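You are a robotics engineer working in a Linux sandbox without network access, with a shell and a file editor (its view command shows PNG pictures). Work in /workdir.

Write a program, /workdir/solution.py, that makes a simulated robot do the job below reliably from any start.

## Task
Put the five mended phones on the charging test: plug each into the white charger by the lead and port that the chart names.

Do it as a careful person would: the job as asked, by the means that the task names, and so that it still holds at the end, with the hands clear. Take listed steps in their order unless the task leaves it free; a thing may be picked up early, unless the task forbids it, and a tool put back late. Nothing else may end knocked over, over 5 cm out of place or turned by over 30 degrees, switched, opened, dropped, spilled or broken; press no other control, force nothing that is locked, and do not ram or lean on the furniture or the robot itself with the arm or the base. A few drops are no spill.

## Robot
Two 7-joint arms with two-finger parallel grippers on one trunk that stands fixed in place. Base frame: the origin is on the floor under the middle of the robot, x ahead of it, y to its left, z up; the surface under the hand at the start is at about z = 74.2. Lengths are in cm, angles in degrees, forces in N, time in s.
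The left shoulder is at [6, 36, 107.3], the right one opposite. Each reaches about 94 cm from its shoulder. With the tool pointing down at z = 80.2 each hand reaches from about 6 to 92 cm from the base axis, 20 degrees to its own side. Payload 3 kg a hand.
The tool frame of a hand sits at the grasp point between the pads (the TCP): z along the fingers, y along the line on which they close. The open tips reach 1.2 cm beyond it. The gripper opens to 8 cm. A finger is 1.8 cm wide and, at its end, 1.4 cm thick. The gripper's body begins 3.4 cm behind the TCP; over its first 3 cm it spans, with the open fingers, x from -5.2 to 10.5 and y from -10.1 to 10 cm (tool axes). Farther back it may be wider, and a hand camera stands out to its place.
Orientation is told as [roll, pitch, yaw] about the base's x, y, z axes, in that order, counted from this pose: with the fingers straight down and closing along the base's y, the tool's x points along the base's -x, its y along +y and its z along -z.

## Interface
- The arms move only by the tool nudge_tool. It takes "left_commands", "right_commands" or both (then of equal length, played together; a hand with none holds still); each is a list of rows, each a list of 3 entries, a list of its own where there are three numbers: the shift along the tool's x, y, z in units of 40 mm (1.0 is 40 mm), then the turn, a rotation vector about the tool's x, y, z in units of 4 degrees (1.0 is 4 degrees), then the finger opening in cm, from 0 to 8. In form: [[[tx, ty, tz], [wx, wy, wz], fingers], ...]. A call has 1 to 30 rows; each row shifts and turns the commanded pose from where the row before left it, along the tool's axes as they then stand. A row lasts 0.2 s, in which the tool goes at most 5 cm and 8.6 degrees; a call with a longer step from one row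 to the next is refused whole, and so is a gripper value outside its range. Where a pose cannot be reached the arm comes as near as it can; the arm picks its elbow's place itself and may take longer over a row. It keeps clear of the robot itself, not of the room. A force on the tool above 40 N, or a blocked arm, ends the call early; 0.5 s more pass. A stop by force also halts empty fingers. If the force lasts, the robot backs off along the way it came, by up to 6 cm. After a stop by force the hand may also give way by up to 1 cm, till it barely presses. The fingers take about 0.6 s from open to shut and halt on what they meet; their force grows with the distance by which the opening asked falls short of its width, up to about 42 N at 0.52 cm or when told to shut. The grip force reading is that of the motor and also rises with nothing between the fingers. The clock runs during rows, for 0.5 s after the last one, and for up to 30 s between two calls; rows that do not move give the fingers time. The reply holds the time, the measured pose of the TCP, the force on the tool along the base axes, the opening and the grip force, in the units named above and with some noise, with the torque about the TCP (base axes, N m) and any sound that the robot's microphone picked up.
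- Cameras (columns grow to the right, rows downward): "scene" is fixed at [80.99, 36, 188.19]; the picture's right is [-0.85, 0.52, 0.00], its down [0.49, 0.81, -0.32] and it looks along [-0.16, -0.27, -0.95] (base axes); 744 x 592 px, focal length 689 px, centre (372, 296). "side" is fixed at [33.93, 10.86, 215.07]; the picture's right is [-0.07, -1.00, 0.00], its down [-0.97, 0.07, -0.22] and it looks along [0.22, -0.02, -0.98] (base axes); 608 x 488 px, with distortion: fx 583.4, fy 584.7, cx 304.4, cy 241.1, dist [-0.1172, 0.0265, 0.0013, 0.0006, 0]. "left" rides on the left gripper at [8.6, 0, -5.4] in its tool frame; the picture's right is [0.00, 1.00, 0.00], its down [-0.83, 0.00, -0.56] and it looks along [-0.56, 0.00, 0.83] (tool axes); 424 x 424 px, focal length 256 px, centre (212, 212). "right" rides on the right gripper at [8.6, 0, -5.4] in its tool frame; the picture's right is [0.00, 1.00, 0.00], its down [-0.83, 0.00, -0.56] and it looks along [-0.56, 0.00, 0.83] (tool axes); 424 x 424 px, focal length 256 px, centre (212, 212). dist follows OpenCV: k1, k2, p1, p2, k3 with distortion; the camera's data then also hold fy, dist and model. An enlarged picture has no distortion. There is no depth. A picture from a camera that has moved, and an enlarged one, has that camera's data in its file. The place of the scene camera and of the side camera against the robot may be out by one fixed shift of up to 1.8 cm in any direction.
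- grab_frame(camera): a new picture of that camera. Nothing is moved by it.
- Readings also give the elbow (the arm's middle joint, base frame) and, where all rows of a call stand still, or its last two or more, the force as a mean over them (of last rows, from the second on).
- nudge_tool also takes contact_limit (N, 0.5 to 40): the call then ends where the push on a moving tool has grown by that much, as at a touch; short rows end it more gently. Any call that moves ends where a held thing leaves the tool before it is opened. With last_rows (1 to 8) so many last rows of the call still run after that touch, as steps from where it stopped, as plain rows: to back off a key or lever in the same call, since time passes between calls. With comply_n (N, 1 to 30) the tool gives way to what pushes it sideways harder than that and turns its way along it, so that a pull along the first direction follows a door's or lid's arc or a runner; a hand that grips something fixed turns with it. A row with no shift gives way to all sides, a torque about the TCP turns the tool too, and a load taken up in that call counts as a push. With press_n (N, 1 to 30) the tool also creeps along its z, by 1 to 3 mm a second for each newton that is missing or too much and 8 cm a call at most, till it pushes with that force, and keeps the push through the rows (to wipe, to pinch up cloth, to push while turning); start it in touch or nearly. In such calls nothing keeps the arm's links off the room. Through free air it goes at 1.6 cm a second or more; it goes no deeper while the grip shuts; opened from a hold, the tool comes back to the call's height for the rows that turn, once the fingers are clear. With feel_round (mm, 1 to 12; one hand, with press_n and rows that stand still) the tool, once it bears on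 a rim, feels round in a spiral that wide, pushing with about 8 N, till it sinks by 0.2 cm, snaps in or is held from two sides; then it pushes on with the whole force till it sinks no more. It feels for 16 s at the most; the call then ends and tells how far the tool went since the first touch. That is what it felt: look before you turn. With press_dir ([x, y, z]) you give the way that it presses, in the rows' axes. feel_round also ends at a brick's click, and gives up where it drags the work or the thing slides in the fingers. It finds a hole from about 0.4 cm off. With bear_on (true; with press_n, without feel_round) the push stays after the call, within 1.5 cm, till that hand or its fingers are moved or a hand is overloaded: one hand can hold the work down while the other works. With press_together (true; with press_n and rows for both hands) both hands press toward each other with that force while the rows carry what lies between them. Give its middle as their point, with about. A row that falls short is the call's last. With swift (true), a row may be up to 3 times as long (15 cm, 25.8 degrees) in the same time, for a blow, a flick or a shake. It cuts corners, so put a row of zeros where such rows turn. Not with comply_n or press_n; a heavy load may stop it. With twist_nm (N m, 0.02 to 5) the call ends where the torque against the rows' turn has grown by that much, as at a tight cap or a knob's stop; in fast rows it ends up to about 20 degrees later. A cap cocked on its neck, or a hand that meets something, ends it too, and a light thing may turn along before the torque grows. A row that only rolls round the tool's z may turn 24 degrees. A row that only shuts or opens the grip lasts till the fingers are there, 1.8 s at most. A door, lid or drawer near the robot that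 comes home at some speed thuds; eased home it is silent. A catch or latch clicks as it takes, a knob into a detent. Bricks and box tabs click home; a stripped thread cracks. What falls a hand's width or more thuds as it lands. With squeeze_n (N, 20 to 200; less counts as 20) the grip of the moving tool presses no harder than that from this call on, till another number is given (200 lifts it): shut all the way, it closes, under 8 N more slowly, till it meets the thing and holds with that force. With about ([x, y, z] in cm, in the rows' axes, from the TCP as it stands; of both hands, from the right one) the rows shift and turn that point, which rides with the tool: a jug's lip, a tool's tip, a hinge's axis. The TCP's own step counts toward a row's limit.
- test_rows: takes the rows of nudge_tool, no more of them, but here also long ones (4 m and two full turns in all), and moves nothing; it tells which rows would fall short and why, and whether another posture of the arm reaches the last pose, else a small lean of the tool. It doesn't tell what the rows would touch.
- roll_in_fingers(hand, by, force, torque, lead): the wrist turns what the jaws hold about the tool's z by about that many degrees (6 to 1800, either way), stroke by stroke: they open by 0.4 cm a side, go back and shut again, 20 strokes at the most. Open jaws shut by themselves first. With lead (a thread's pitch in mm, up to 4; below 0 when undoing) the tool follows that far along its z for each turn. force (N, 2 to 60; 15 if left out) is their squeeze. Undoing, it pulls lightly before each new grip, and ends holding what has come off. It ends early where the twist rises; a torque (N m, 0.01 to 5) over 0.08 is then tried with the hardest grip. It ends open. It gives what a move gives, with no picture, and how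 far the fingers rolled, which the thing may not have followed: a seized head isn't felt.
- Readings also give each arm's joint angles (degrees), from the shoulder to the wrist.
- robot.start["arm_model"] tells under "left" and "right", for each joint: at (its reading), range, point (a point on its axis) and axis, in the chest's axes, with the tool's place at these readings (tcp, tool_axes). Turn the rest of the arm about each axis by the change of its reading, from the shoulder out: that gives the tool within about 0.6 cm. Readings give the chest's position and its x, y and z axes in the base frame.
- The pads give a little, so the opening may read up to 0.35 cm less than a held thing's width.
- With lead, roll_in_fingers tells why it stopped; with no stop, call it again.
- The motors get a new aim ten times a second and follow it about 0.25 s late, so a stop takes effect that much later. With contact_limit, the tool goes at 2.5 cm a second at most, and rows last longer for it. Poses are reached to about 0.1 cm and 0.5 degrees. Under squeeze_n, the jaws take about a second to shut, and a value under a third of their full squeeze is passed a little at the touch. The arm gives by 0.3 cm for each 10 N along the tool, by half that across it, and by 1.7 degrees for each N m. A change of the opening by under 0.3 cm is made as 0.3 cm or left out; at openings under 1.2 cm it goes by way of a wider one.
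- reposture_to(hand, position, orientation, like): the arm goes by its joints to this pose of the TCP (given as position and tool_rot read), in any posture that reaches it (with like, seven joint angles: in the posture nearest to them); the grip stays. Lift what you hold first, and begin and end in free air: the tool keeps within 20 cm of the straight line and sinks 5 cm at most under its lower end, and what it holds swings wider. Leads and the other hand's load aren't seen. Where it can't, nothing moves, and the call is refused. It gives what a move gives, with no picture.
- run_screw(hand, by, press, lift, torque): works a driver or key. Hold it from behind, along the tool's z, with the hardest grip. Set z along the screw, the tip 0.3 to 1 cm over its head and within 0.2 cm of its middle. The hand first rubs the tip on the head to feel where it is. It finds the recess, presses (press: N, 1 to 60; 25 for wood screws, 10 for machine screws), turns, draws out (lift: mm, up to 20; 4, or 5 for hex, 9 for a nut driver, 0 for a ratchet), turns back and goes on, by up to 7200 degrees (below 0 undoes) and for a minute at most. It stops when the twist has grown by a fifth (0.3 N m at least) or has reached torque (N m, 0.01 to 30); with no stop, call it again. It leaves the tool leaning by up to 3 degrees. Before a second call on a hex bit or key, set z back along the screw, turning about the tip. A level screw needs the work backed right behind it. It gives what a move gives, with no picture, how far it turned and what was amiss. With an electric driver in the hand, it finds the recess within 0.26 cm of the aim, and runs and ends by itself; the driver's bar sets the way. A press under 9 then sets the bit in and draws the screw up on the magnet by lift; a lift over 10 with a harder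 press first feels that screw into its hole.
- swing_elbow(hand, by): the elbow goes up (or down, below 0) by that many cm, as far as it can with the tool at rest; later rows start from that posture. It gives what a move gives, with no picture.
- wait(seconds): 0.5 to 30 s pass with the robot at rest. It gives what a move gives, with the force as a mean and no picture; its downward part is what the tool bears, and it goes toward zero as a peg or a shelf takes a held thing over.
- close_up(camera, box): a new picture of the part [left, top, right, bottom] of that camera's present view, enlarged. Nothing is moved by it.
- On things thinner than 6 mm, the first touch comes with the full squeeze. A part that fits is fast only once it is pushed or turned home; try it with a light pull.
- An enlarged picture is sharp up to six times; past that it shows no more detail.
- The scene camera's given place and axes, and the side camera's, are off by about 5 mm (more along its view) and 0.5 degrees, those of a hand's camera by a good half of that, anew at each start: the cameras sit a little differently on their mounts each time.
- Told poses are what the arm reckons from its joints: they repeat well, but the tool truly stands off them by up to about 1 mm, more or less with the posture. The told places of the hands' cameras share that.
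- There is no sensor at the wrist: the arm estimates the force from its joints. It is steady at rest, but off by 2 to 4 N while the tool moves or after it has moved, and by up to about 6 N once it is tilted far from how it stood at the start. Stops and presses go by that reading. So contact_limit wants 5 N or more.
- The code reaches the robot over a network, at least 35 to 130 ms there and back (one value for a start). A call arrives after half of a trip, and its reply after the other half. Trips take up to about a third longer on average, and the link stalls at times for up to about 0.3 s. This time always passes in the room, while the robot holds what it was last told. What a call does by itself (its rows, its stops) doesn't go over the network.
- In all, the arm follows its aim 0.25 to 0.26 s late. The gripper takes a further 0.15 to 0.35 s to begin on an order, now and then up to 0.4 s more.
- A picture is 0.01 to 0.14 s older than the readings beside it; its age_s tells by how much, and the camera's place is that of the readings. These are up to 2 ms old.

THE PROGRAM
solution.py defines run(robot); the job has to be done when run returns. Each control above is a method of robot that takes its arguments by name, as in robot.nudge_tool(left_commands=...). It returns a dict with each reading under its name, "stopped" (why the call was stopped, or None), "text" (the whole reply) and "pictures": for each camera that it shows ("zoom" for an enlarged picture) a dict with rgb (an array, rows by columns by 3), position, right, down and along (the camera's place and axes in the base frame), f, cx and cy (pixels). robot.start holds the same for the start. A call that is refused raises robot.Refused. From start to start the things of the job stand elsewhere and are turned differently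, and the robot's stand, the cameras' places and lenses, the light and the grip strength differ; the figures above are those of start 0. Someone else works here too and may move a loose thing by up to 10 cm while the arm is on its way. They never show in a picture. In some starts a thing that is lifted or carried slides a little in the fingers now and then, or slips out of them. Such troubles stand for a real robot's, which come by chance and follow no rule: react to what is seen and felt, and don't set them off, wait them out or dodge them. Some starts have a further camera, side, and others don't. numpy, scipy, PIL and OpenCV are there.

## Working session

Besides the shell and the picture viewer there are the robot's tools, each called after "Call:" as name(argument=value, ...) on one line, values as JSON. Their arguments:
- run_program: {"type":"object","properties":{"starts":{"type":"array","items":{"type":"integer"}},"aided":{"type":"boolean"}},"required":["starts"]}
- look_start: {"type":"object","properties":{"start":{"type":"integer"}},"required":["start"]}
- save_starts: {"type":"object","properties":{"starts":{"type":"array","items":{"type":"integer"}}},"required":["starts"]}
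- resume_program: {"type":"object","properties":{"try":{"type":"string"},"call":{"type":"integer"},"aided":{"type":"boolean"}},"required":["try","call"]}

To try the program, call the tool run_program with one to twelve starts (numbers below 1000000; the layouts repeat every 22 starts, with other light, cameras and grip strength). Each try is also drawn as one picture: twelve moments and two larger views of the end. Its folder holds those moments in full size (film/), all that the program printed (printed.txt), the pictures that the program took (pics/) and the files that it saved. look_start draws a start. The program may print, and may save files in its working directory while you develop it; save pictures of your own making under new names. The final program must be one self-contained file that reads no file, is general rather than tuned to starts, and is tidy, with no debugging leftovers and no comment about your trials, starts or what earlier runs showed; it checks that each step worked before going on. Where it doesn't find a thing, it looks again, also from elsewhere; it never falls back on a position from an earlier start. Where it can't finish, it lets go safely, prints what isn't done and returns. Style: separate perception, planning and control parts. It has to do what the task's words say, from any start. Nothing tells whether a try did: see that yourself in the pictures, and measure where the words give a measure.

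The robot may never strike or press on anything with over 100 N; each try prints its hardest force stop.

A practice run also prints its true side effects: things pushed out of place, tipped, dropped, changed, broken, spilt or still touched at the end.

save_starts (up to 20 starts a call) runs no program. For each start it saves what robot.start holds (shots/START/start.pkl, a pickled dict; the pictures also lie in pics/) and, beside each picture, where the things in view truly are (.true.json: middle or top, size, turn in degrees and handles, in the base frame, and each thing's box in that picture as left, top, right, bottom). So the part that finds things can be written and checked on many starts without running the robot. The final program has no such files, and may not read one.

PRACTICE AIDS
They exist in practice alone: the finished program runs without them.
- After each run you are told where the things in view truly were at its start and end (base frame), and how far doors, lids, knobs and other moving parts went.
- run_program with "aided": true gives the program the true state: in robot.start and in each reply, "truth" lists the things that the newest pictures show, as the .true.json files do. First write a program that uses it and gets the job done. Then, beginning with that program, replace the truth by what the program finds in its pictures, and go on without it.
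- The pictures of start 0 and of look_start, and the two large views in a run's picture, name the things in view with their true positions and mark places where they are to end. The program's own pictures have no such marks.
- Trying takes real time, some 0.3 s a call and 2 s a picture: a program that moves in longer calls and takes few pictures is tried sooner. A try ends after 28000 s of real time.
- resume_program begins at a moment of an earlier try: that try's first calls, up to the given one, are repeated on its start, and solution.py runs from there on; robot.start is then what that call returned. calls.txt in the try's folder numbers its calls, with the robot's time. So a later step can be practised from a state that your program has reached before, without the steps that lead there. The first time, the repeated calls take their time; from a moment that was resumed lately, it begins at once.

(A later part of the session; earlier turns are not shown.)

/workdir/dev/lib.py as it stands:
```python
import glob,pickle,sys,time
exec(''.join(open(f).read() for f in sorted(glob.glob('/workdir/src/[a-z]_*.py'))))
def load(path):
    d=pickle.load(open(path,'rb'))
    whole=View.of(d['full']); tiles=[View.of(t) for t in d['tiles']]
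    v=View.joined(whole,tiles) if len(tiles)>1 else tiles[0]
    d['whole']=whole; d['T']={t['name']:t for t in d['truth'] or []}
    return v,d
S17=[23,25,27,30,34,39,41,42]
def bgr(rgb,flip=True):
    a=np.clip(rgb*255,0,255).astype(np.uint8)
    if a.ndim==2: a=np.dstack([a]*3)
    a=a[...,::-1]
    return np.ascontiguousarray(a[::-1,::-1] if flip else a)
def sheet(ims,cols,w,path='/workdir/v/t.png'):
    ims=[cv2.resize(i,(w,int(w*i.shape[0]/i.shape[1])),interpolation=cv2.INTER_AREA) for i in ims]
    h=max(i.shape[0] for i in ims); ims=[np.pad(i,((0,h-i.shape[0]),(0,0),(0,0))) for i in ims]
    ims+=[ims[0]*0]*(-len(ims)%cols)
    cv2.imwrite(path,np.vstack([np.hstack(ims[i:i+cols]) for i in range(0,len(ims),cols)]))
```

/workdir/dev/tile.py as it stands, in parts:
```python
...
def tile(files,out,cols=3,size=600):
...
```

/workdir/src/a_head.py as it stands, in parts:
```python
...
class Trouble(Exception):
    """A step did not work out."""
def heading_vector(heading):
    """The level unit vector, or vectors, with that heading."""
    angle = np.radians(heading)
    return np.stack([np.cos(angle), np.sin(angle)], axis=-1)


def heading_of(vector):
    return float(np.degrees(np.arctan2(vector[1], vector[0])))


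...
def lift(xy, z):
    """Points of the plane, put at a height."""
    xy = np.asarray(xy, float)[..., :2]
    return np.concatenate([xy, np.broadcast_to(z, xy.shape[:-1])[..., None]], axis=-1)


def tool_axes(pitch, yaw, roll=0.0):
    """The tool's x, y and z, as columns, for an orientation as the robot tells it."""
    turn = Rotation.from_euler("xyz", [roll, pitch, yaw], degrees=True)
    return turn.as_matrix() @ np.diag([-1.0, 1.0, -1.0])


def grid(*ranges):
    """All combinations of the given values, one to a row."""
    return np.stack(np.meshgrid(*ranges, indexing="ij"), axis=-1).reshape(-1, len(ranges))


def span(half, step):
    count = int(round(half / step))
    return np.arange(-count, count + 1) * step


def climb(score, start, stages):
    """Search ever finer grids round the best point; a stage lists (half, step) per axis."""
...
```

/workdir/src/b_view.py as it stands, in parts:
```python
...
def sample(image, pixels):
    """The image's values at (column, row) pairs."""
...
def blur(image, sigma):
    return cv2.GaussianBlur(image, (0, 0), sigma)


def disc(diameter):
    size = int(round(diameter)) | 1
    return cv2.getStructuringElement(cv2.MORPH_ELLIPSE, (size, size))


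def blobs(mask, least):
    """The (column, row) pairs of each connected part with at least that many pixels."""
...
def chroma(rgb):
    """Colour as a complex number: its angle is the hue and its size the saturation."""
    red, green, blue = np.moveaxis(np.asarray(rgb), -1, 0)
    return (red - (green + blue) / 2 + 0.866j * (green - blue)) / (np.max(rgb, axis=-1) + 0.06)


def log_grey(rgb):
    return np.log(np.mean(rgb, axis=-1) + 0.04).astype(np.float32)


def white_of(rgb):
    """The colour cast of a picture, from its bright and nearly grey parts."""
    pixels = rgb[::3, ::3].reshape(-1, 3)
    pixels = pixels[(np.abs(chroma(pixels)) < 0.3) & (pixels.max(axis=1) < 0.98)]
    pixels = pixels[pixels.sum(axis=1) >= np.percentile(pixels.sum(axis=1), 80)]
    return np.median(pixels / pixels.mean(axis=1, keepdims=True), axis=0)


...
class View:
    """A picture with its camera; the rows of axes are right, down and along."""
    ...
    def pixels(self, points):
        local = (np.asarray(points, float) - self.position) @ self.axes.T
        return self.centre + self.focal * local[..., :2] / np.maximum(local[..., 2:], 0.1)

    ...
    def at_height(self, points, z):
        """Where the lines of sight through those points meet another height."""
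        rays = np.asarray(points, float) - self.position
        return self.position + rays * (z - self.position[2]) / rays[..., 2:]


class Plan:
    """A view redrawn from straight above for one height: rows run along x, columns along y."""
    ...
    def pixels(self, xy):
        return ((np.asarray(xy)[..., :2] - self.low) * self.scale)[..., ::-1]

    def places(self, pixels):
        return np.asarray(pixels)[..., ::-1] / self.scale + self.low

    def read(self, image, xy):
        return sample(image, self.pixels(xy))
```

View /workdir/v/t.png

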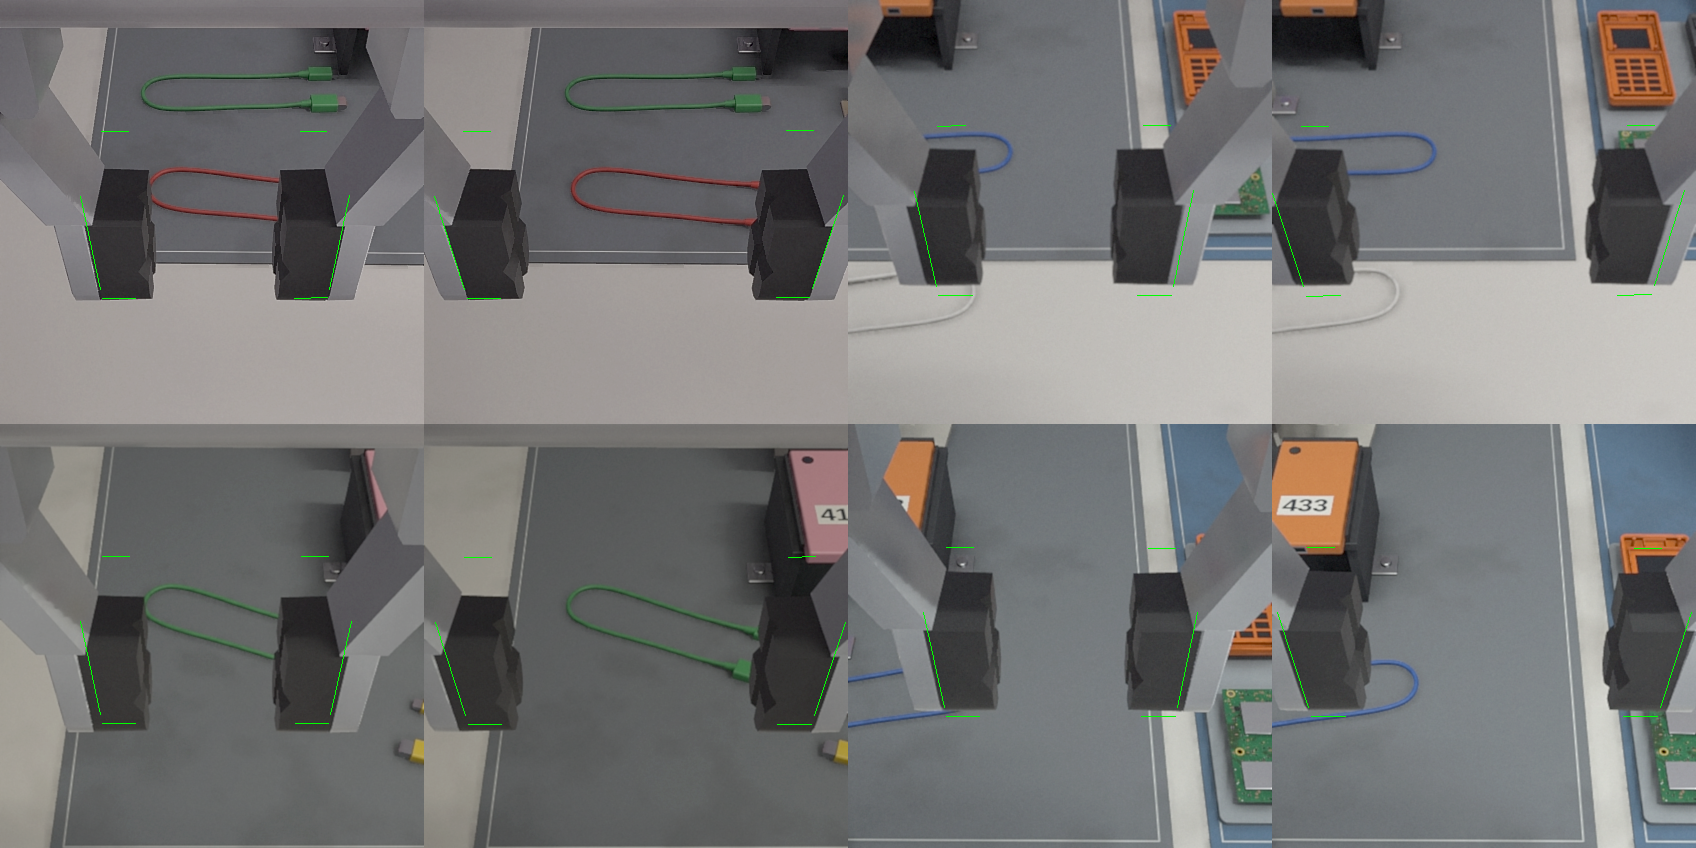

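```bash
cd /workdir/dev && cat > fing.py <<'E'
from lib import *
st0=pickle.load(open('/workdir/shots/0/start.pkl','rb'))
for h in HANDS:
    v=View.of(st0['pictures'][h]); r,p,y=st0[h+'_tool_rot']; R=tool_axes(p,y,r); MP=(v.position-np.array(st0[h+'_position']))@R; MA=v.axes@R; print(MP,MA.round(4))
D={}
for s in S17:
  for h in HANDS:
    for f in (2.4,4.5):
        v,d=load(f'/workdir/runs/017_start{s}/fing_{h}_{f}.pkl')
        D.setdefault((s,h),[]).append((d['state'][h+'_opening'],View(blur(log_grey(v.rgb),1.0),np.array([8.6,0,-5.4]),MA,v.focal,v.centre)))
def pts(o,g):
    a,t,z0,z1,b=g; I=[];O=[]; e=.035
    for sg in(-1,1):
        for z in np.linspace(z0+.15,z1-.15,10): I.append((a,sg*(o/2+t-e),z)); O.append((a,sg*(o/2+t+e),z))
        for y in np.linspace(.3,t-.1,5):
            I.append((a,sg*(o/2+y),z1-e)); O.append((a,sg*(o/2+y),z1+e))
            I.append((-b,sg*(o/2+y*.9),z0+e)); O.append((-b,sg*(o/2+y*.9),z0-e))
    return np.array(I),np.array(O)
def sc(views,g,off):
    tot=0
    for o,v in views:
        I,O=pts(o,g); d=sample(v.rgb,v.pixels(O-off[:,None]))-sample(v.rgb,v.pixels(I-off[:,None])); tot=tot+np.tanh(d*1.5).mean(1)
    return tot/len(views)
g=np.array([.88,.85,-.27,1.15,.88])
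for it in range(4):
    offs={k:climb(lambda t:sc(V,g,t),[0,0,0],[[(.8,.08)]*3,[(.1,.02)]*3,[(.03,.01)]*3]) for k,V in D.items()}
    O=np.array([o[0] for o in offs.values()]); m=O.mean(0); print('mean',m.round(3),'sd',O.std(0).round(3),'score',np.round([o[1] for o in offs.values()],2))
    f=lambda g:-np.mean([sc(D[k],g,(offs[k][0]-m*[1,0,1]*(it>0)*.5)[None])[0] for k in D])
    g=optimize.minimize(f,g,method='Nelder-Mead',options=dict(initial_simplex=g+np.vstack([np.zeros(5),np.eye(5)*.06]),maxfev=250)).x; print(g.round(3))
print(O.round(2)); print((O@MA.T).round(2).std(0))
for k,V in list(D.items())[:6]: print([climb(lambda t:sc([v],g,t),[0,0,0],[[(.8,.08)]*3,[(.1,.02)]*3,[(.03,.01)]*3])[0].round(2) for v in V],[v[0] for v in V])
E
time python fing.py
```

```text
[ 8.61  0.05 -5.44] [[-8.000e-04  1.000e+00  1.000e-04]
 [-8.277e-01 -6.000e-04 -5.612e-01]
 [-5.612e-01 -5.000e-04  8.277e-01]]
[ 8.69 -0.02 -5.37] [[-2.000e-04  1.000e+00  0.000e+00]
 [-8.273e-01 -2.000e-04 -5.618e-01]
 [-5.618e-01 -1.000e-04  8.273e-01]]
mean [-0.248  0.007  0.367] sd [0.249 0.137 0.23 ] score [0.91 0.87 0.76 0.68 0.93 0.88 0.78 0.86 0.84 0.78 0.89 0.91 0.8  0.88
 0.83 0.75]
[ 0.702  0.914 -0.159  1.296  1.091]
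mean [-0.246  0.007  0.368] sd [0.253 0.138 0.236] score [0.93 0.88 0.77 0.7  0.94 0.9  0.79 0.88 0.85 0.8  0.91 0.93 0.82 0.92
 0.83 0.78]
[ 0.81   0.92  -0.095  1.123  1.178]
mean [-0.166  0.02   0.307] sd [0.241 0.153 0.26 ] score [0.7  0.68 0.63 0.61 0.64 0.7  0.63 0.69 0.68 0.7  0.7  0.74 0.56 0.74
 0.68 0.68]
[ 0.817  0.945 -0.011  1.157  1.171]
mean [-0.087  0.018  0.304] sd [0.226 0.153 0.226] score [0.69 0.69 0.62 0.6  0.6  0.69 0.61 0.67 0.66 0.67 0.7  0.71 0.62 0.73
 0.66 0.65]
[0.816 0.959 0.095 1.241 1.236]
[[ 0.25  0.05 -0.07]
 [ 0.16 -0.24  0.15]
 [-0.16  0.01 -0.1 ]
 [ 0.01  0.05  0.24]
 [-0.21  0.25  0.4 ]
 [-0.53  0.09  0.29]
 [-0.29 -0.22  0.59]
 [ 0.08  0.    0.57]
 [ 0.16  0.    0.33]
 [-0.37 -0.09  0.51]
 [-0.3   0.09  0.31]
 [ 0.3   0.32  0.02]
 [-0.17  0.2   0.63]
 [-0.14  0.03  0.09]
 [-0.08 -0.19  0.43]
 [-0.1  -0.06  0.48]]
[0.15322446 0.17834197 0.26648171]
[array([-0.46,  0.25,  0.39]), array([-0.3 ,  0.27,  0.28])] [2.38, 4.49]
[array([ 0.21, -0.24,  0.19]), array([ 0.19, -0.24,  0.21])] [2.45, 4.45]
[array([-0.1 ,  0.01,  0.14]), array([-0.13,  0.01, -0.04])] [2.38, 4.48]
[array([0.07, 0.05, 0.48]), array([0.03, 0.05, 0.79])] [2.41, 4.5]
[array([-0.26,  0.24,  0.51]), array([-0.13,  0.26,  0.43])] [2.38, 4.46]
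[array([-0.5 ,  0.09,  0.35]), array([-0.51,  0.09,  0.36])] [2.38, 4.49]
real	0m10.580s
user	0m10.032s
sys	0m1.146s
```

```bash
cd /workdir/dev && python - <<'E'
from lib import *
out={'left':[],'right':[]}
for f in sorted(glob.glob('/workdir/runs/012_start12/[0-9]*.pkl')):
    p,st=pickle.load(open(f,'rb')); h=st['hand']; v=View.of(p); r,pi,y=st[h+'_tool_rot']; R=tool_axes(pi,y,r)
    A=np.array([[0,1,0],[-.8273,0,-.5618],[-.5618,0,.8273]])
    out[h].append([*((v.position-np.array(st[h+'_position']))@R),*np.degrees(Rotation.from_matrix(R.T@v.axes.T@A).as_rotvec())])
for h in out: a=np.array(out[h]); print(h,a.mean(0).round(3),a.std(0).round(3)); print(a[:8].round(2))
print({k:v for k,v in p.items() if k!='rgb'})
for s in (0,1,2):
  st0=pickle.load(open(f'/workdir/shots/{s}/start.pkl','rb')); print(st0['left_position'],np.array(st0['arm_model']['left']['tcp'])+st0['chest position'],st0['pictures']['left']['position'],st0['left_tool_rot'])
E
```

```text
left [ 8.589 -0.021 -5.433 -0.052 -0.068 -0.068] [0.034 0.036 0.02  0.065 0.049 0.057]
[[ 8.66 -0.05 -5.43 -0.01 -0.14  0.02]
 [ 8.66 -0.04 -5.4   0.   -0.13  0.06]
 [ 8.62 -0.03 -5.42 -0.04 -0.11 -0.09]
 [ 8.62 -0.04 -5.45  0.02 -0.11 -0.05]
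 [ 8.64 -0.07 -5.47 -0.12 -0.   -0.2 ]
 [ 8.62 -0.16 -5.44 -0.24  0.03 -0.31]
 [ 8.62 -0.03 -5.43  0.03 -0.14 -0.07]
 [ 8.63 -0.03 -5.45  0.01 -0.1  -0.1 ]]
right [ 8.625  0.045 -5.361 -0.057 -0.051 -0.064] [0.038 0.034 0.023 0.056 0.058 0.035]
[[ 8.54  0.01 -5.35  0.08 -0.15 -0.04]
 [ 8.54  0.02 -5.32  0.08 -0.16  0.  ]
 [ 8.57 -0.03 -5.34 -0.02 -0.11 -0.06]
 [ 8.57 -0.02 -5.36  0.   -0.06 -0.09]
 [ 8.64  0.07 -5.38 -0.14 -0.06 -0.06]
 [ 8.63  0.07 -5.39 -0.14 -0.07 -0.06]
 [ 8.63  0.07 -5.36 -0.12 -0.03 -0.1 ]
 [ 8.66  0.04 -5.38 -0.08 -0.06 -0.12]]
{'position': array([ 52.58,  -1.08, 105.37]), 'right': array([-0.0047,  1.    ,  0.0047]), 'down': array([0.8262, 0.0012, 0.5633]), 'along': array([ 0.5633,  0.0065, -0.8262]), 'f': 256.3, 'cx': 212.0, 'cy': 212.0, 'age_s': 0.034}
[50.28, 33.01, 102.12] [ 50.29  32.98 102.1 ] [ 41.67  33.06 107.56] [0.0, 0.0, 0.0]
[55.85, 27.48, 106.52] [ 55.86  27.5  106.5 ] [ 47.23  27.43 111.98] [0.1, 0.2, 0.2]
[51.43, 25.32, 110.43] [ 51.41  25.32 110.44] [ 42.76  25.26 115.85] [0.0, -0.1, 0.0]
```

```bash
cd /workdir/dev && cat > fing.py <<'E'
from lib import *
MA=np.array([[0,1,0],[-.8273,0,-.5618],[-.5618,0,.8273]]); MP=np.array([8.6,0,-5.4])
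D={}
for s in S17:
  for h in HANDS:
    for f in (2.4,4.5):
        v,d=load(f'/workdir/runs/017_start{s}/fing_{h}_{f}.pkl')
        D.setdefault((s,h),[]).append((f,View(blur(log_grey(v.rgb),1.0),MP,MA,v.focal,v.centre)))
def pts(o,g,e=.035):
    a,t,z0,z1,b=g; I=[];O=[]
    for sg in(-1,1):
        for z in np.linspace(z0+.2,z1-.25,10): I.append((a,sg*(o/2+t-e),z)); O.append((a,sg*(o/2+t+e),z))
        for y in np.linspace(.3,t-.1,5):
            I.append((a,sg*(o/2+y),z1-e)); O.append((a,sg*(o/2+y),z1+e))
            I.append((-b,sg*(o/2+y*.8),z0+e)); O.append((-b,sg*(o/2+y*.8),z0-e))
    return np.array(I),np.array(O)
def sc(views,g,off):
    tot=0
    for o,v in views:
        I,O=pts(o,g); d=sample(v.rgb,v.pixels(O-off[:,None]))-sample(v.rgb,v.pixels(I-off[:,None])); tot=tot+np.tanh(d*1.5).mean(1)
    return tot/len(views)
g=np.array([.702,.914,-.159,1.296,1.091])
M=[]
for n,(k,V) in enumerate(D.items()):
    off=climb(lambda t:sc(V,g,t),[0,0,0],[[(1.,.08)]*3,[(.1,.02)]*3])[0]
    for o,v in V:
        I,O=pts(o,g); a,b=v.pixels(I-off),v.pixels(O-off); c=(a+b)/2; d=(b-a)/np.linalg.norm(b-a,axis=1,keepdims=True)
        t=np.arange(-6,6.01,.1); P=c[:,None]+d[:,None]*t[:,None]; G=sample(v.rgb,P+d[:,None])-sample(v.rgb,P-d[:,None])
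        M.append((n,o,v,P[np.arange(len(P)),G.argmax(1)],G.max(1)))
def res(x,raw=False):
    g=[.88,*x[:4]]; offs=x[4:].reshape(-1,3); r=[]
    for n,o,v,P,w in M:
        I,O=pts(o,g,0); c=v.pixels(I-offs[n]); 
        side=np.tile(np.r_[np.ones(10),np.zeros(10)],2)>0
        tan=v.pixels(I-offs[n]+np.where(side[:,None],[0,0,.1],[0,.1,0]))-c; tan/=np.linalg.norm(tan,axis=1,keepdims=True)
        r.append(((P-c)[:,0]*tan[:,1]-(P-c)[:,1]*tan[:,0])*(w>.2))
    if raw: return np.array(r)
    return np.r_[np.concatenate(r),offs.ravel()*3]
x=optimize.least_squares(res,np.r_[.9,-.3,1.2,.88,np.zeros(48)],loss='soft_l1',f_scale=.7).x
print(x[:4].round(3)); O=x[4:].reshape(-1,3); print((O@MA.T).round(2)); print((O@MA.T).mean(0),(O@MA.T).std(0)); r=res(x,True); print(np.abs(r).mean(0).round(1)); print(r.mean(0).round(1))
E
time python fing.py
```

```text
[ 0.934 -0.538  0.977  0.84 ]
[[ 0.05  0.01 -0.53]
 [-0.24 -0.17 -0.17]
 [ 0.01  0.23 -0.18]
 [ 0.05 -0.07  0.03]
 [ 0.04 -0.24 -0.55]
 [ 0.09  0.33  0.38]
 [-0.22  0.06  0.28]
 [-0.   -0.31  0.29]
 [-0.   -0.12 -0.11]
 [-0.09  0.16  0.24]
 [ 0.09  0.12  0.22]
 [ 0.32 -0.08 -0.44]
 [ 0.2  -0.04  0.27]
 [ 0.03  0.22 -0.18]
 [-0.19 -0.02  0.02]
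 [-0.06 -0.05  0.06]]
[ 0.00419874  0.00138762 -0.02250994] [0.14073896 0.17212466 0.29254159]
[0.4 0.4 0.3 0.3 0.4 0.4 0.4 0.4 0.3 0.3 0.6 0.7 0.6 0.8 0.6 0.8 0.6 1.
 0.6 0.9 0.3 0.3 0.4 0.3 0.3 0.3 0.3 0.4 0.3 0.3 0.4 0.5 0.5 0.4 0.4 0.3
 0.5 0.3 0.5 0.5]
[ 0.1  0.2  0.1  0.   0.   0.   0.1  0.  -0.  -0.1 -0.1  0.1 -0.  -0.2
  0.2 -0.6  0.3 -0.8  0.3 -0.7 -0.   0.  -0.1 -0.1  0.  -0.1 -0.   0.
  0.  -0.1 -0.2  0.2  0.1  0.3  0.   0.2  0.1 -0.   0.2 -0.4]
real	0m7.366s
user	0m9.086s
sys	0m0.539s
```

```bash
cd /workdir && cat > src/c_station.py <<'E'
CAMERA_PLACE = np.array([8.6, 0.0, -5.4])
CAMERA_AXES = np.array([[0, 1, 0], [-0.8273, 0, -0.5618], [-0.5618, 0, 0.8273]])


def in_tool_frame(view, camera_place):
    """The view of a hand's camera, with places counted in that hand's tool frame."""
    return View(view.rgb, camera_place, CAMERA_AXES, view.focal, view.centre)


def find_camera_place(view, opening):
    """Where a hand's camera truly sits on the tool, from the outline of the black pads."""
    near, far, thickness, top, tip = 0.88, -0.84, 0.934, -0.538, 0.977
    edges = []
    for side in (-1, 1):
        for z in np.linspace(top + 0.2, tip - 0.25, 10):
            edges.append(((near, side * (opening / 2 + thickness), z), (0, side, 0)))
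        for y in opening / 2 + np.linspace(0.3, 0.7, 5):
            edges.append(((near, side * y, tip), (0, 0, 1)))
            edges.append(((far, side * y, top), (0, 0, -1)))
    points, outward = np.array(edges).transpose(1, 0, 2)
    view = in_tool_frame(view, CAMERA_PLACE)
    grey = blur(log_grey(view.rgb), 1.0)

    def contrast(shifts, gap):
        moved = points - (shifts @ CAMERA_AXES)[:, None]
        outside = sample(grey, view.pixels(moved + gap * outward))
        return np.tanh(1.5 * (outside - sample(grey, view.pixels(moved - gap * outward)))).mean(axis=1)

    rough, score = climb(lambda s: contrast(s, 0.06), np.zeros(3), [[(0.8, 0.05), (0.8, 0.05), (1.4, 0.1)]])
    shift, _ = climb(lambda s: contrast(s, 0.02), rough, [[(0.08, 0.01), (0.08, 0.01), (0.2, 0.02)]])
    if score < 0.55:
        raise Trouble("the finger pads do not show clearly")
    return CAMERA_PLACE + shift @ CAMERA_AXES


@dataclass
class Phone:
    """The middle of a phone's front end, and the phone's colour."""
    front: np.ndarray
    colour: np.ndarray


@dataclass
class Station:
    """The rack of phones with the charger before it; its heading points into the ports."""
    origin: np.ndarray
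    heading: float
    phones: list

    def local(self, xy):
        """Base places as (out, aside): how far before the phones, and how far to the left."""
        offset = np.asarray(xy, float)[..., :2] - self.origin
        return np.stack([-offset @ heading_vector(self.heading),
                         offset @ heading_vector(self.heading + 90)], axis=-1)

    def place(self, out, aside):
        return (self.origin - np.multiply.outer(out, heading_vector(self.heading))
                + np.multiply.outer(aside, heading_vector(self.heading + 90)))


def evenly_in_line(points, tolerance):
    """Whether points, taken in their order, stand in a straight and evenly spaced row."""
    index = np.arange(len(points))
    step, first = np.polyfit(index, points, 1)
    return np.abs(first + index[:, None] * step - points).max() < tolerance


def find_station(view):
    """Find the row of phones by their coloured backs."""
    plan = Plan(view, PHONE_TOP, view.position[:2] + (-5, -45), view.position[:2] + (65, 45), 8)
    rgb = blur(plan.rgb, 0.8)
    colour = chroma(rgb)
    change = sum(np.abs(slope) for slope in np.gradient(colour))
    backs = plan.seen & (np.abs(colour) > 0.22) & (rgb.max(axis=-1) > 0.2 * np.percentile(rgb, 95))
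    cores = cv2.morphologyEx((backs & (change < 0.06)).astype(np.uint8), cv2.MORPH_OPEN, disc(5))
    phones = []
    for blob in blobs(cores, 15 * plan.scale ** 2):
        xy = plan.places(blob)
        length, width = np.percentile(xy, 99, axis=0) - np.percentile(xy, 1, axis=0)
        if not (4.5 < width < 7.8 and length < 16):
            continue
        tint = np.median(rgb[blob[:, 1], blob[:, 0]], axis=0)
        middle = np.median(xy[:, 1])
        strip = grid(xy[:, 0].min() + span(4, 0.05), middle + span(2.2, 0.2)).reshape(161, -1, 2)
        alike = np.abs(chroma(plan.read(rgb, strip)) - chroma(tint)) < 0.55 * abs(chroma(tint))
        edge = strip[np.argmax(alike.mean(axis=1) > 0.5), 0, 0]
        front = view.at_height([edge, middle, PHONE_TOP], PHONE_TOP - 0.8)[0]
        phones.append(Phone(np.array([front, middle]), tint))
    for first in phones:
        row = [phone for phone in phones if abs(phone.front[0] - first.front[0]) < 5
               and -0.1 < first.front[1] - phone.front[1] < 34]
        row.sort(key=lambda phone: -phone.front[1])
        fronts = np.array([phone.front for phone in row])
        if len(row) == LEADS and evenly_in_line(fronts, 1.2):
            along = np.polyfit(np.arange(LEADS), fronts, 1)[0]
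            return Station(fronts.mean(axis=0), heading_of(along) + 90, row)
    raise Trouble("the five phones are not in view")


def ink_of(grey, size):
    """How much darker each pixel is than the paper round it, from 0 to 1."""
    paper = cv2.morphologyEx(grey, cv2.MORPH_CLOSE, disc(size))
    return 1 - grey / np.maximum(paper, 1e-3), paper


def glyph(blob):
    """An upright printed sign, brought to one size so that signs can be compared."""
    blob = blob - blob.min(axis=0)
    patch = np.zeros(blob.max(axis=0)[::-1] + 1, np.float32)
    patch[blob[:, 1], blob[:, 0]] = 1
    patch = blur(cv2.resize(patch, (24, 32), interpolation=cv2.INTER_AREA), 1.5)
    return (patch - patch.mean()).ravel() / np.linalg.norm(patch - patch.mean())


def find_charger_numbers(view, station):
    """The numbers on the charger's top: the glyph of each and the place of the port under it."""
    scale, number_to_face = 25, 1.25
    outs, asides = np.arange(0, 10, 1 / scale), np.arange(14, -14, -1 / scale)
    xy = station.place(outs[:, None], asides[None, :])
    grey = blur(sample(view.rgb, view.pixels(lift(xy, CHARGER_TOP))).mean(axis=-1), 1.0)
    ink, paper = ink_of(grey, scale)
    signs = [blob for blob in blobs((ink > 0.42) & (paper > 0.7 * np.percentile(paper, 92)), 150)
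             if 1.2 < np.ptp(blob[:, 1]) / scale < 2.8 and 0.5 < np.ptp(blob[:, 0]) / scale < 2.2]
    signs = sorted(sorted(signs, key=len)[-LEADS:], key=lambda blob: blob[0, 0])
    middles = np.array([(blob.min(axis=0) + blob.max(axis=0)) / 2 / scale for blob in signs])
    if len(signs) < LEADS or not evenly_in_line(middles, 0.4):
        raise Trouble("the numbers on the charger cannot be read")
    step, first = np.polyfit(np.arange(LEADS), middles, 1)
    middles = first + np.arange(LEADS)[:, None] * step
    ports = station.place(middles[:, 1] + number_to_face, asides[0] - middles[:, 0])
    return [glyph(blob) for blob in signs], lift(ports, CHARGER_PORT_Z)


def find_chart_marks(rgb):
    """The coloured marks printed on white: upright ones for phones, lying ones for leads."""
    saturation, grey = np.abs(chroma(rgb)), rgb.mean(axis=-1)
    white = (saturation < 0.16) & (grey > 0.6 * np.percentile(grey, 97))
    coloured = cv2.morphologyEx((saturation > 0.24).astype(np.uint8), cv2.MORPH_OPEN, disc(5))
    upright, lying = [], []
    for blob in blobs(coloured, 80):
        low, high = blob.min(axis=0), blob.max(axis=0)
        width, height = high - low
        rim = cv2.convexHull(blob)[:, 0] - blob.mean(axis=0)
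        rim = blob.mean(axis=0) + rim * (1 + 5 / np.linalg.norm(rim, axis=1, keepdims=True))
        if len(blob) < 3000 and sample(white.astype(np.float32), rim).mean() > 0.6:
            if height > 0.9 * width:
                upright.append(blob)
            elif width > 1.8 * height:
                lying.append(blob)
    return upright, lying


def read_chart(view):
    """The rows of the chart, each as (phone's colour, lead's colour, glyph of the port)."""
    rgb = blur(np.ascontiguousarray(view.rgb[::-1, ::-1]), 0.8)
    upright, lying = find_chart_marks(rgb)
    swatches = np.array(sorted((blob.mean(axis=0) for blob in upright), key=lambda p: p[1]))
    if len(swatches) != LEADS or not evenly_in_line(swatches, 12):
        raise Trouble("the rows of the chart are not in view")
    pitch = np.linalg.norm(swatches[-1] - swatches[0]) / (LEADS - 1)
    found, printed = list(swatches), [(0, row) for row in range(LEADS)]
    for blob in lying:
        across = np.linalg.svd(blob - blob.mean(axis=0), full_matrices=False)[2][1]
        misses = np.abs((blob.mean(axis=0) - swatches) @ across)
        if misses.min() < 0.4 * pitch:
            found.append(blob.mean(axis=0))
            printed.append((1, np.argmin(misses)))
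    if len(set(printed)) < 2 * LEADS - 1:
        raise Trouble("the leads on the chart cannot be made out")
    to_picture = cv2.findHomography(np.float32(printed), np.float32(found))[0]

    def cell(columns, rows):
        points = grid(rows, columns)[None, :, ::-1].copy()
        pixels = cv2.perspectiveTransform(points, to_picture)
        return sample(rgb, pixels).reshape(len(rows), len(columns), 3)

    rows = []
    for row in range(LEADS):
        phone, lead = (np.median(cell(x + span(0.02, 0.01), row + span(0.06, 0.03)), axis=(0, 1))
                       for x in (0, 1))
        ink, _ = ink_of(cell(np.arange(1.55, 2.2, 0.004), row + span(0.7, 0.018)).mean(axis=-1), 25)
        marks = cv2.morphologyEx((ink > 0.45).astype(np.uint8), cv2.MORPH_OPEN, np.ones((4, 2)))
        signs = [blob for blob in blobs(marks, 150) if 0.45 < np.ptp(blob[:, 1]) * 0.018 < 1.0
                 and abs(blob[:, 1].mean() / len(ink) - 0.5) < 0.2 and np.ptp(blob[:, 0]) < 50]
        if not signs:
            raise Trouble("a port's number on the chart cannot be read")
        rows.append((phone, lead, glyph(max(signs, key=lambda blob: blob[:, 0].mean()))))
    return rows


E
cd dev && cat > t_station.py <<'E'
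from lib import *
def wb(v): v.rgb=(v.rgb/white_of(v.rgb)).astype(np.float32); return v
def fix(v,place):
    R=v.axes.T@CAMERA_AXES; v.position=v.position+R@(place-CAMERA_PLACE); return v
def get(s,n,h='left'):
    v,d=load(f'/workdir/runs/017_start{s}/fing_{h}_4.5.pkl'); place=find_camera_place(v,4.5)
    v,d=load(f'/workdir/runs/017_start{s}/{n}.pkl'); return fix(wb(v),place),d
if __name__=='__main__':
 for s in S17:
    print(s,[((find_camera_place(load(f'/workdir/runs/017_start{s}/fing_{h}_{f}.pkl')[0],f)-CAMERA_PLACE)@CAMERA_AXES.T).round(2) for h in HANDS for f in(2.4,4.5)])
    v,d=get(s,'station')
    try:
        st=find_station(v); print('  ',st.origin.round(2),round(st.heading,1),np.round([p.front for p in st.phones],1).tolist())
        v,d=get(s,'charger'); gl,ports=find_charger_numbers(v,st); print('  ',ports[:,:2].round(2).tolist())
        v,d=get(s,'chart'); rows=read_chart(v)
        M=np.array([[r[2]@g for g in gl] for r in rows]); print('  ',M.argmax(1)+1,M.max(1).round(2),np.sort(M,1)[:,-2].round(2))
        C=np.array([[abs(chroma(r[0])-chroma(p.colour)) for p in st.phones] for r in rows]); print('  ',C.argmin(1),C.min(1).round(2),np.sort(C,1)[:,1].round(2),[(round(abs(chroma(r[1])),2),int(np.degrees(np.angle(chroma(r[1]))))) for r in rows])
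    except Trouble as e: print('  TROUBLE',e)
E
time python t_station.py
```

```text
23 [array([ 0.05,  0.  , -0.54]), array([ 0.05,  0.01, -0.52]), array([-0.23, -0.12, -0.06]), array([-0.24, -0.18, -0.2 ])]
   [80.7 -1.1] 1.7 [[79.7, 14.0], [81.0, 6.4], [81.0, -1.1], [80.9, -8.6], [80.9, -16.1]]
   [[75.88, 6.14], [75.87, 2.48], [75.85, -1.18], [75.84, -4.84], [75.83, -8.5]]
   [2 4 1 5 3] [0.97 0.99 0.98 0.94 0.98] [0.57 0.08 0.36 0.37 0.57]
   [0 1 2 3 4] [0.01 0.01 0.01 0.   0.01] [0.34 0.26 0.48 0.49 0.24] [(np.float32(0.43), 130), (np.float32(0.63), 1), (np.float32(0.63), 48), (np.float32(0.02), -141), (np.float32(0.57), -137)]
25 [array([ 0.01,  0.23, -0.18]), array([ 0.01,  0.23, -0.16]), array([ 0.05, -0.07,  0.04]), array([ 0.05, -0.23,  0.26])]
   [66.02 -0.77] -0.1 [[66.1, 14.3], [66.0, 6.8], [66.0, -0.9], [66.0, -8.2], [66.0, -15.7]]
   [[60.6, 6.3], [60.59, 2.66], [60.58, -0.99], [60.57, -4.63], [60.56, -8.27]]
   [2 4 1 5 3] [0.99 0.99 0.99 0.98 0.99] [0.57 0.03 0.37 0.41 0.58]
   [0 1 2 3 4] [0.02 0.02 0.02 0.01 0.02] [0.35 0.27 0.47 0.48 0.25] [(np.float32(0.42), 131), (np.float32(0.62), 1), (np.float32(0.63), 49), (np.float32(0.04), -140), (np.float32(0.57), -137)]
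27 [array([ 0.04, -0.24, -0.54]), array([ 0.04, -0.24, -0.54]), array([0.09, 0.33, 0.4 ]), array([0.08, 0.33, 0.38])]
  TROUBLE the five phones are not in view
30 [array([-0.22,  0.06,  0.28]), array([-0.22,  0.06,  0.28]), array([ 0.  , -0.3 ,  0.32]), array([ 0.  , -0.32,  0.28])]
  TROUBLE the five phones are not in view
34 [array([-0.01, -0.12, -0.1 ]), array([ 0.  , -0.13, -0.12]), array([-0.09,  0.16,  0.24]), array([-0.09,  0.15,  0.24])]
   [71.3  -1.09] 0.0 [[71.3, 14.1], [71.3, 6.5], [71.3, -1.2], [71.3, -8.7], [71.3, -16.2]]
   [[65.84, 6.23], [65.84, 2.58], [65.84, -1.06], [65.84, -4.71], [65.83, -8.36]]
   [2 4 1 5 3] [0.99 0.97 0.97 0.86 0.95] [0.55 0.01 0.32 0.4  0.51]
   [0 1 2 3 4] [0.02 0.02 0.02 0.01 0.02] [0.34 0.27 0.47 0.48 0.24] [(np.float32(0.42), 132), (np.float32(0.61), 1), (np.float32(0.61), 49), (np.float32(0.04), -142), (np.float32(0.57), -137)]
39 [array([0.09, 0.11, 0.22]), array([0.09, 0.12, 0.24]), array([ 0.32, -0.08, -0.44]), array([ 0.32, -0.08, -0.44])]
  TROUBLE the five phones are not in view
41 [array([ 0.2 , -0.04,  0.28]), array([ 0.2 , -0.04,  0.28]), array([ 0.03,  0.22, -0.18]), array([ 0.03,  0.22, -0.18])]
  TROUBLE the five phones are not in view
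42 [array([-0.19, -0.02,  0.02]), array([-0.19, -0.02,  0.02]), array([-0.06, -0.05,  0.04]), array([-0.06, -0.05,  0.06])]
  TROUBLE the five phones are not in view
real	0m10.735s
user	0m9.155s
sys	0m1.436s
```

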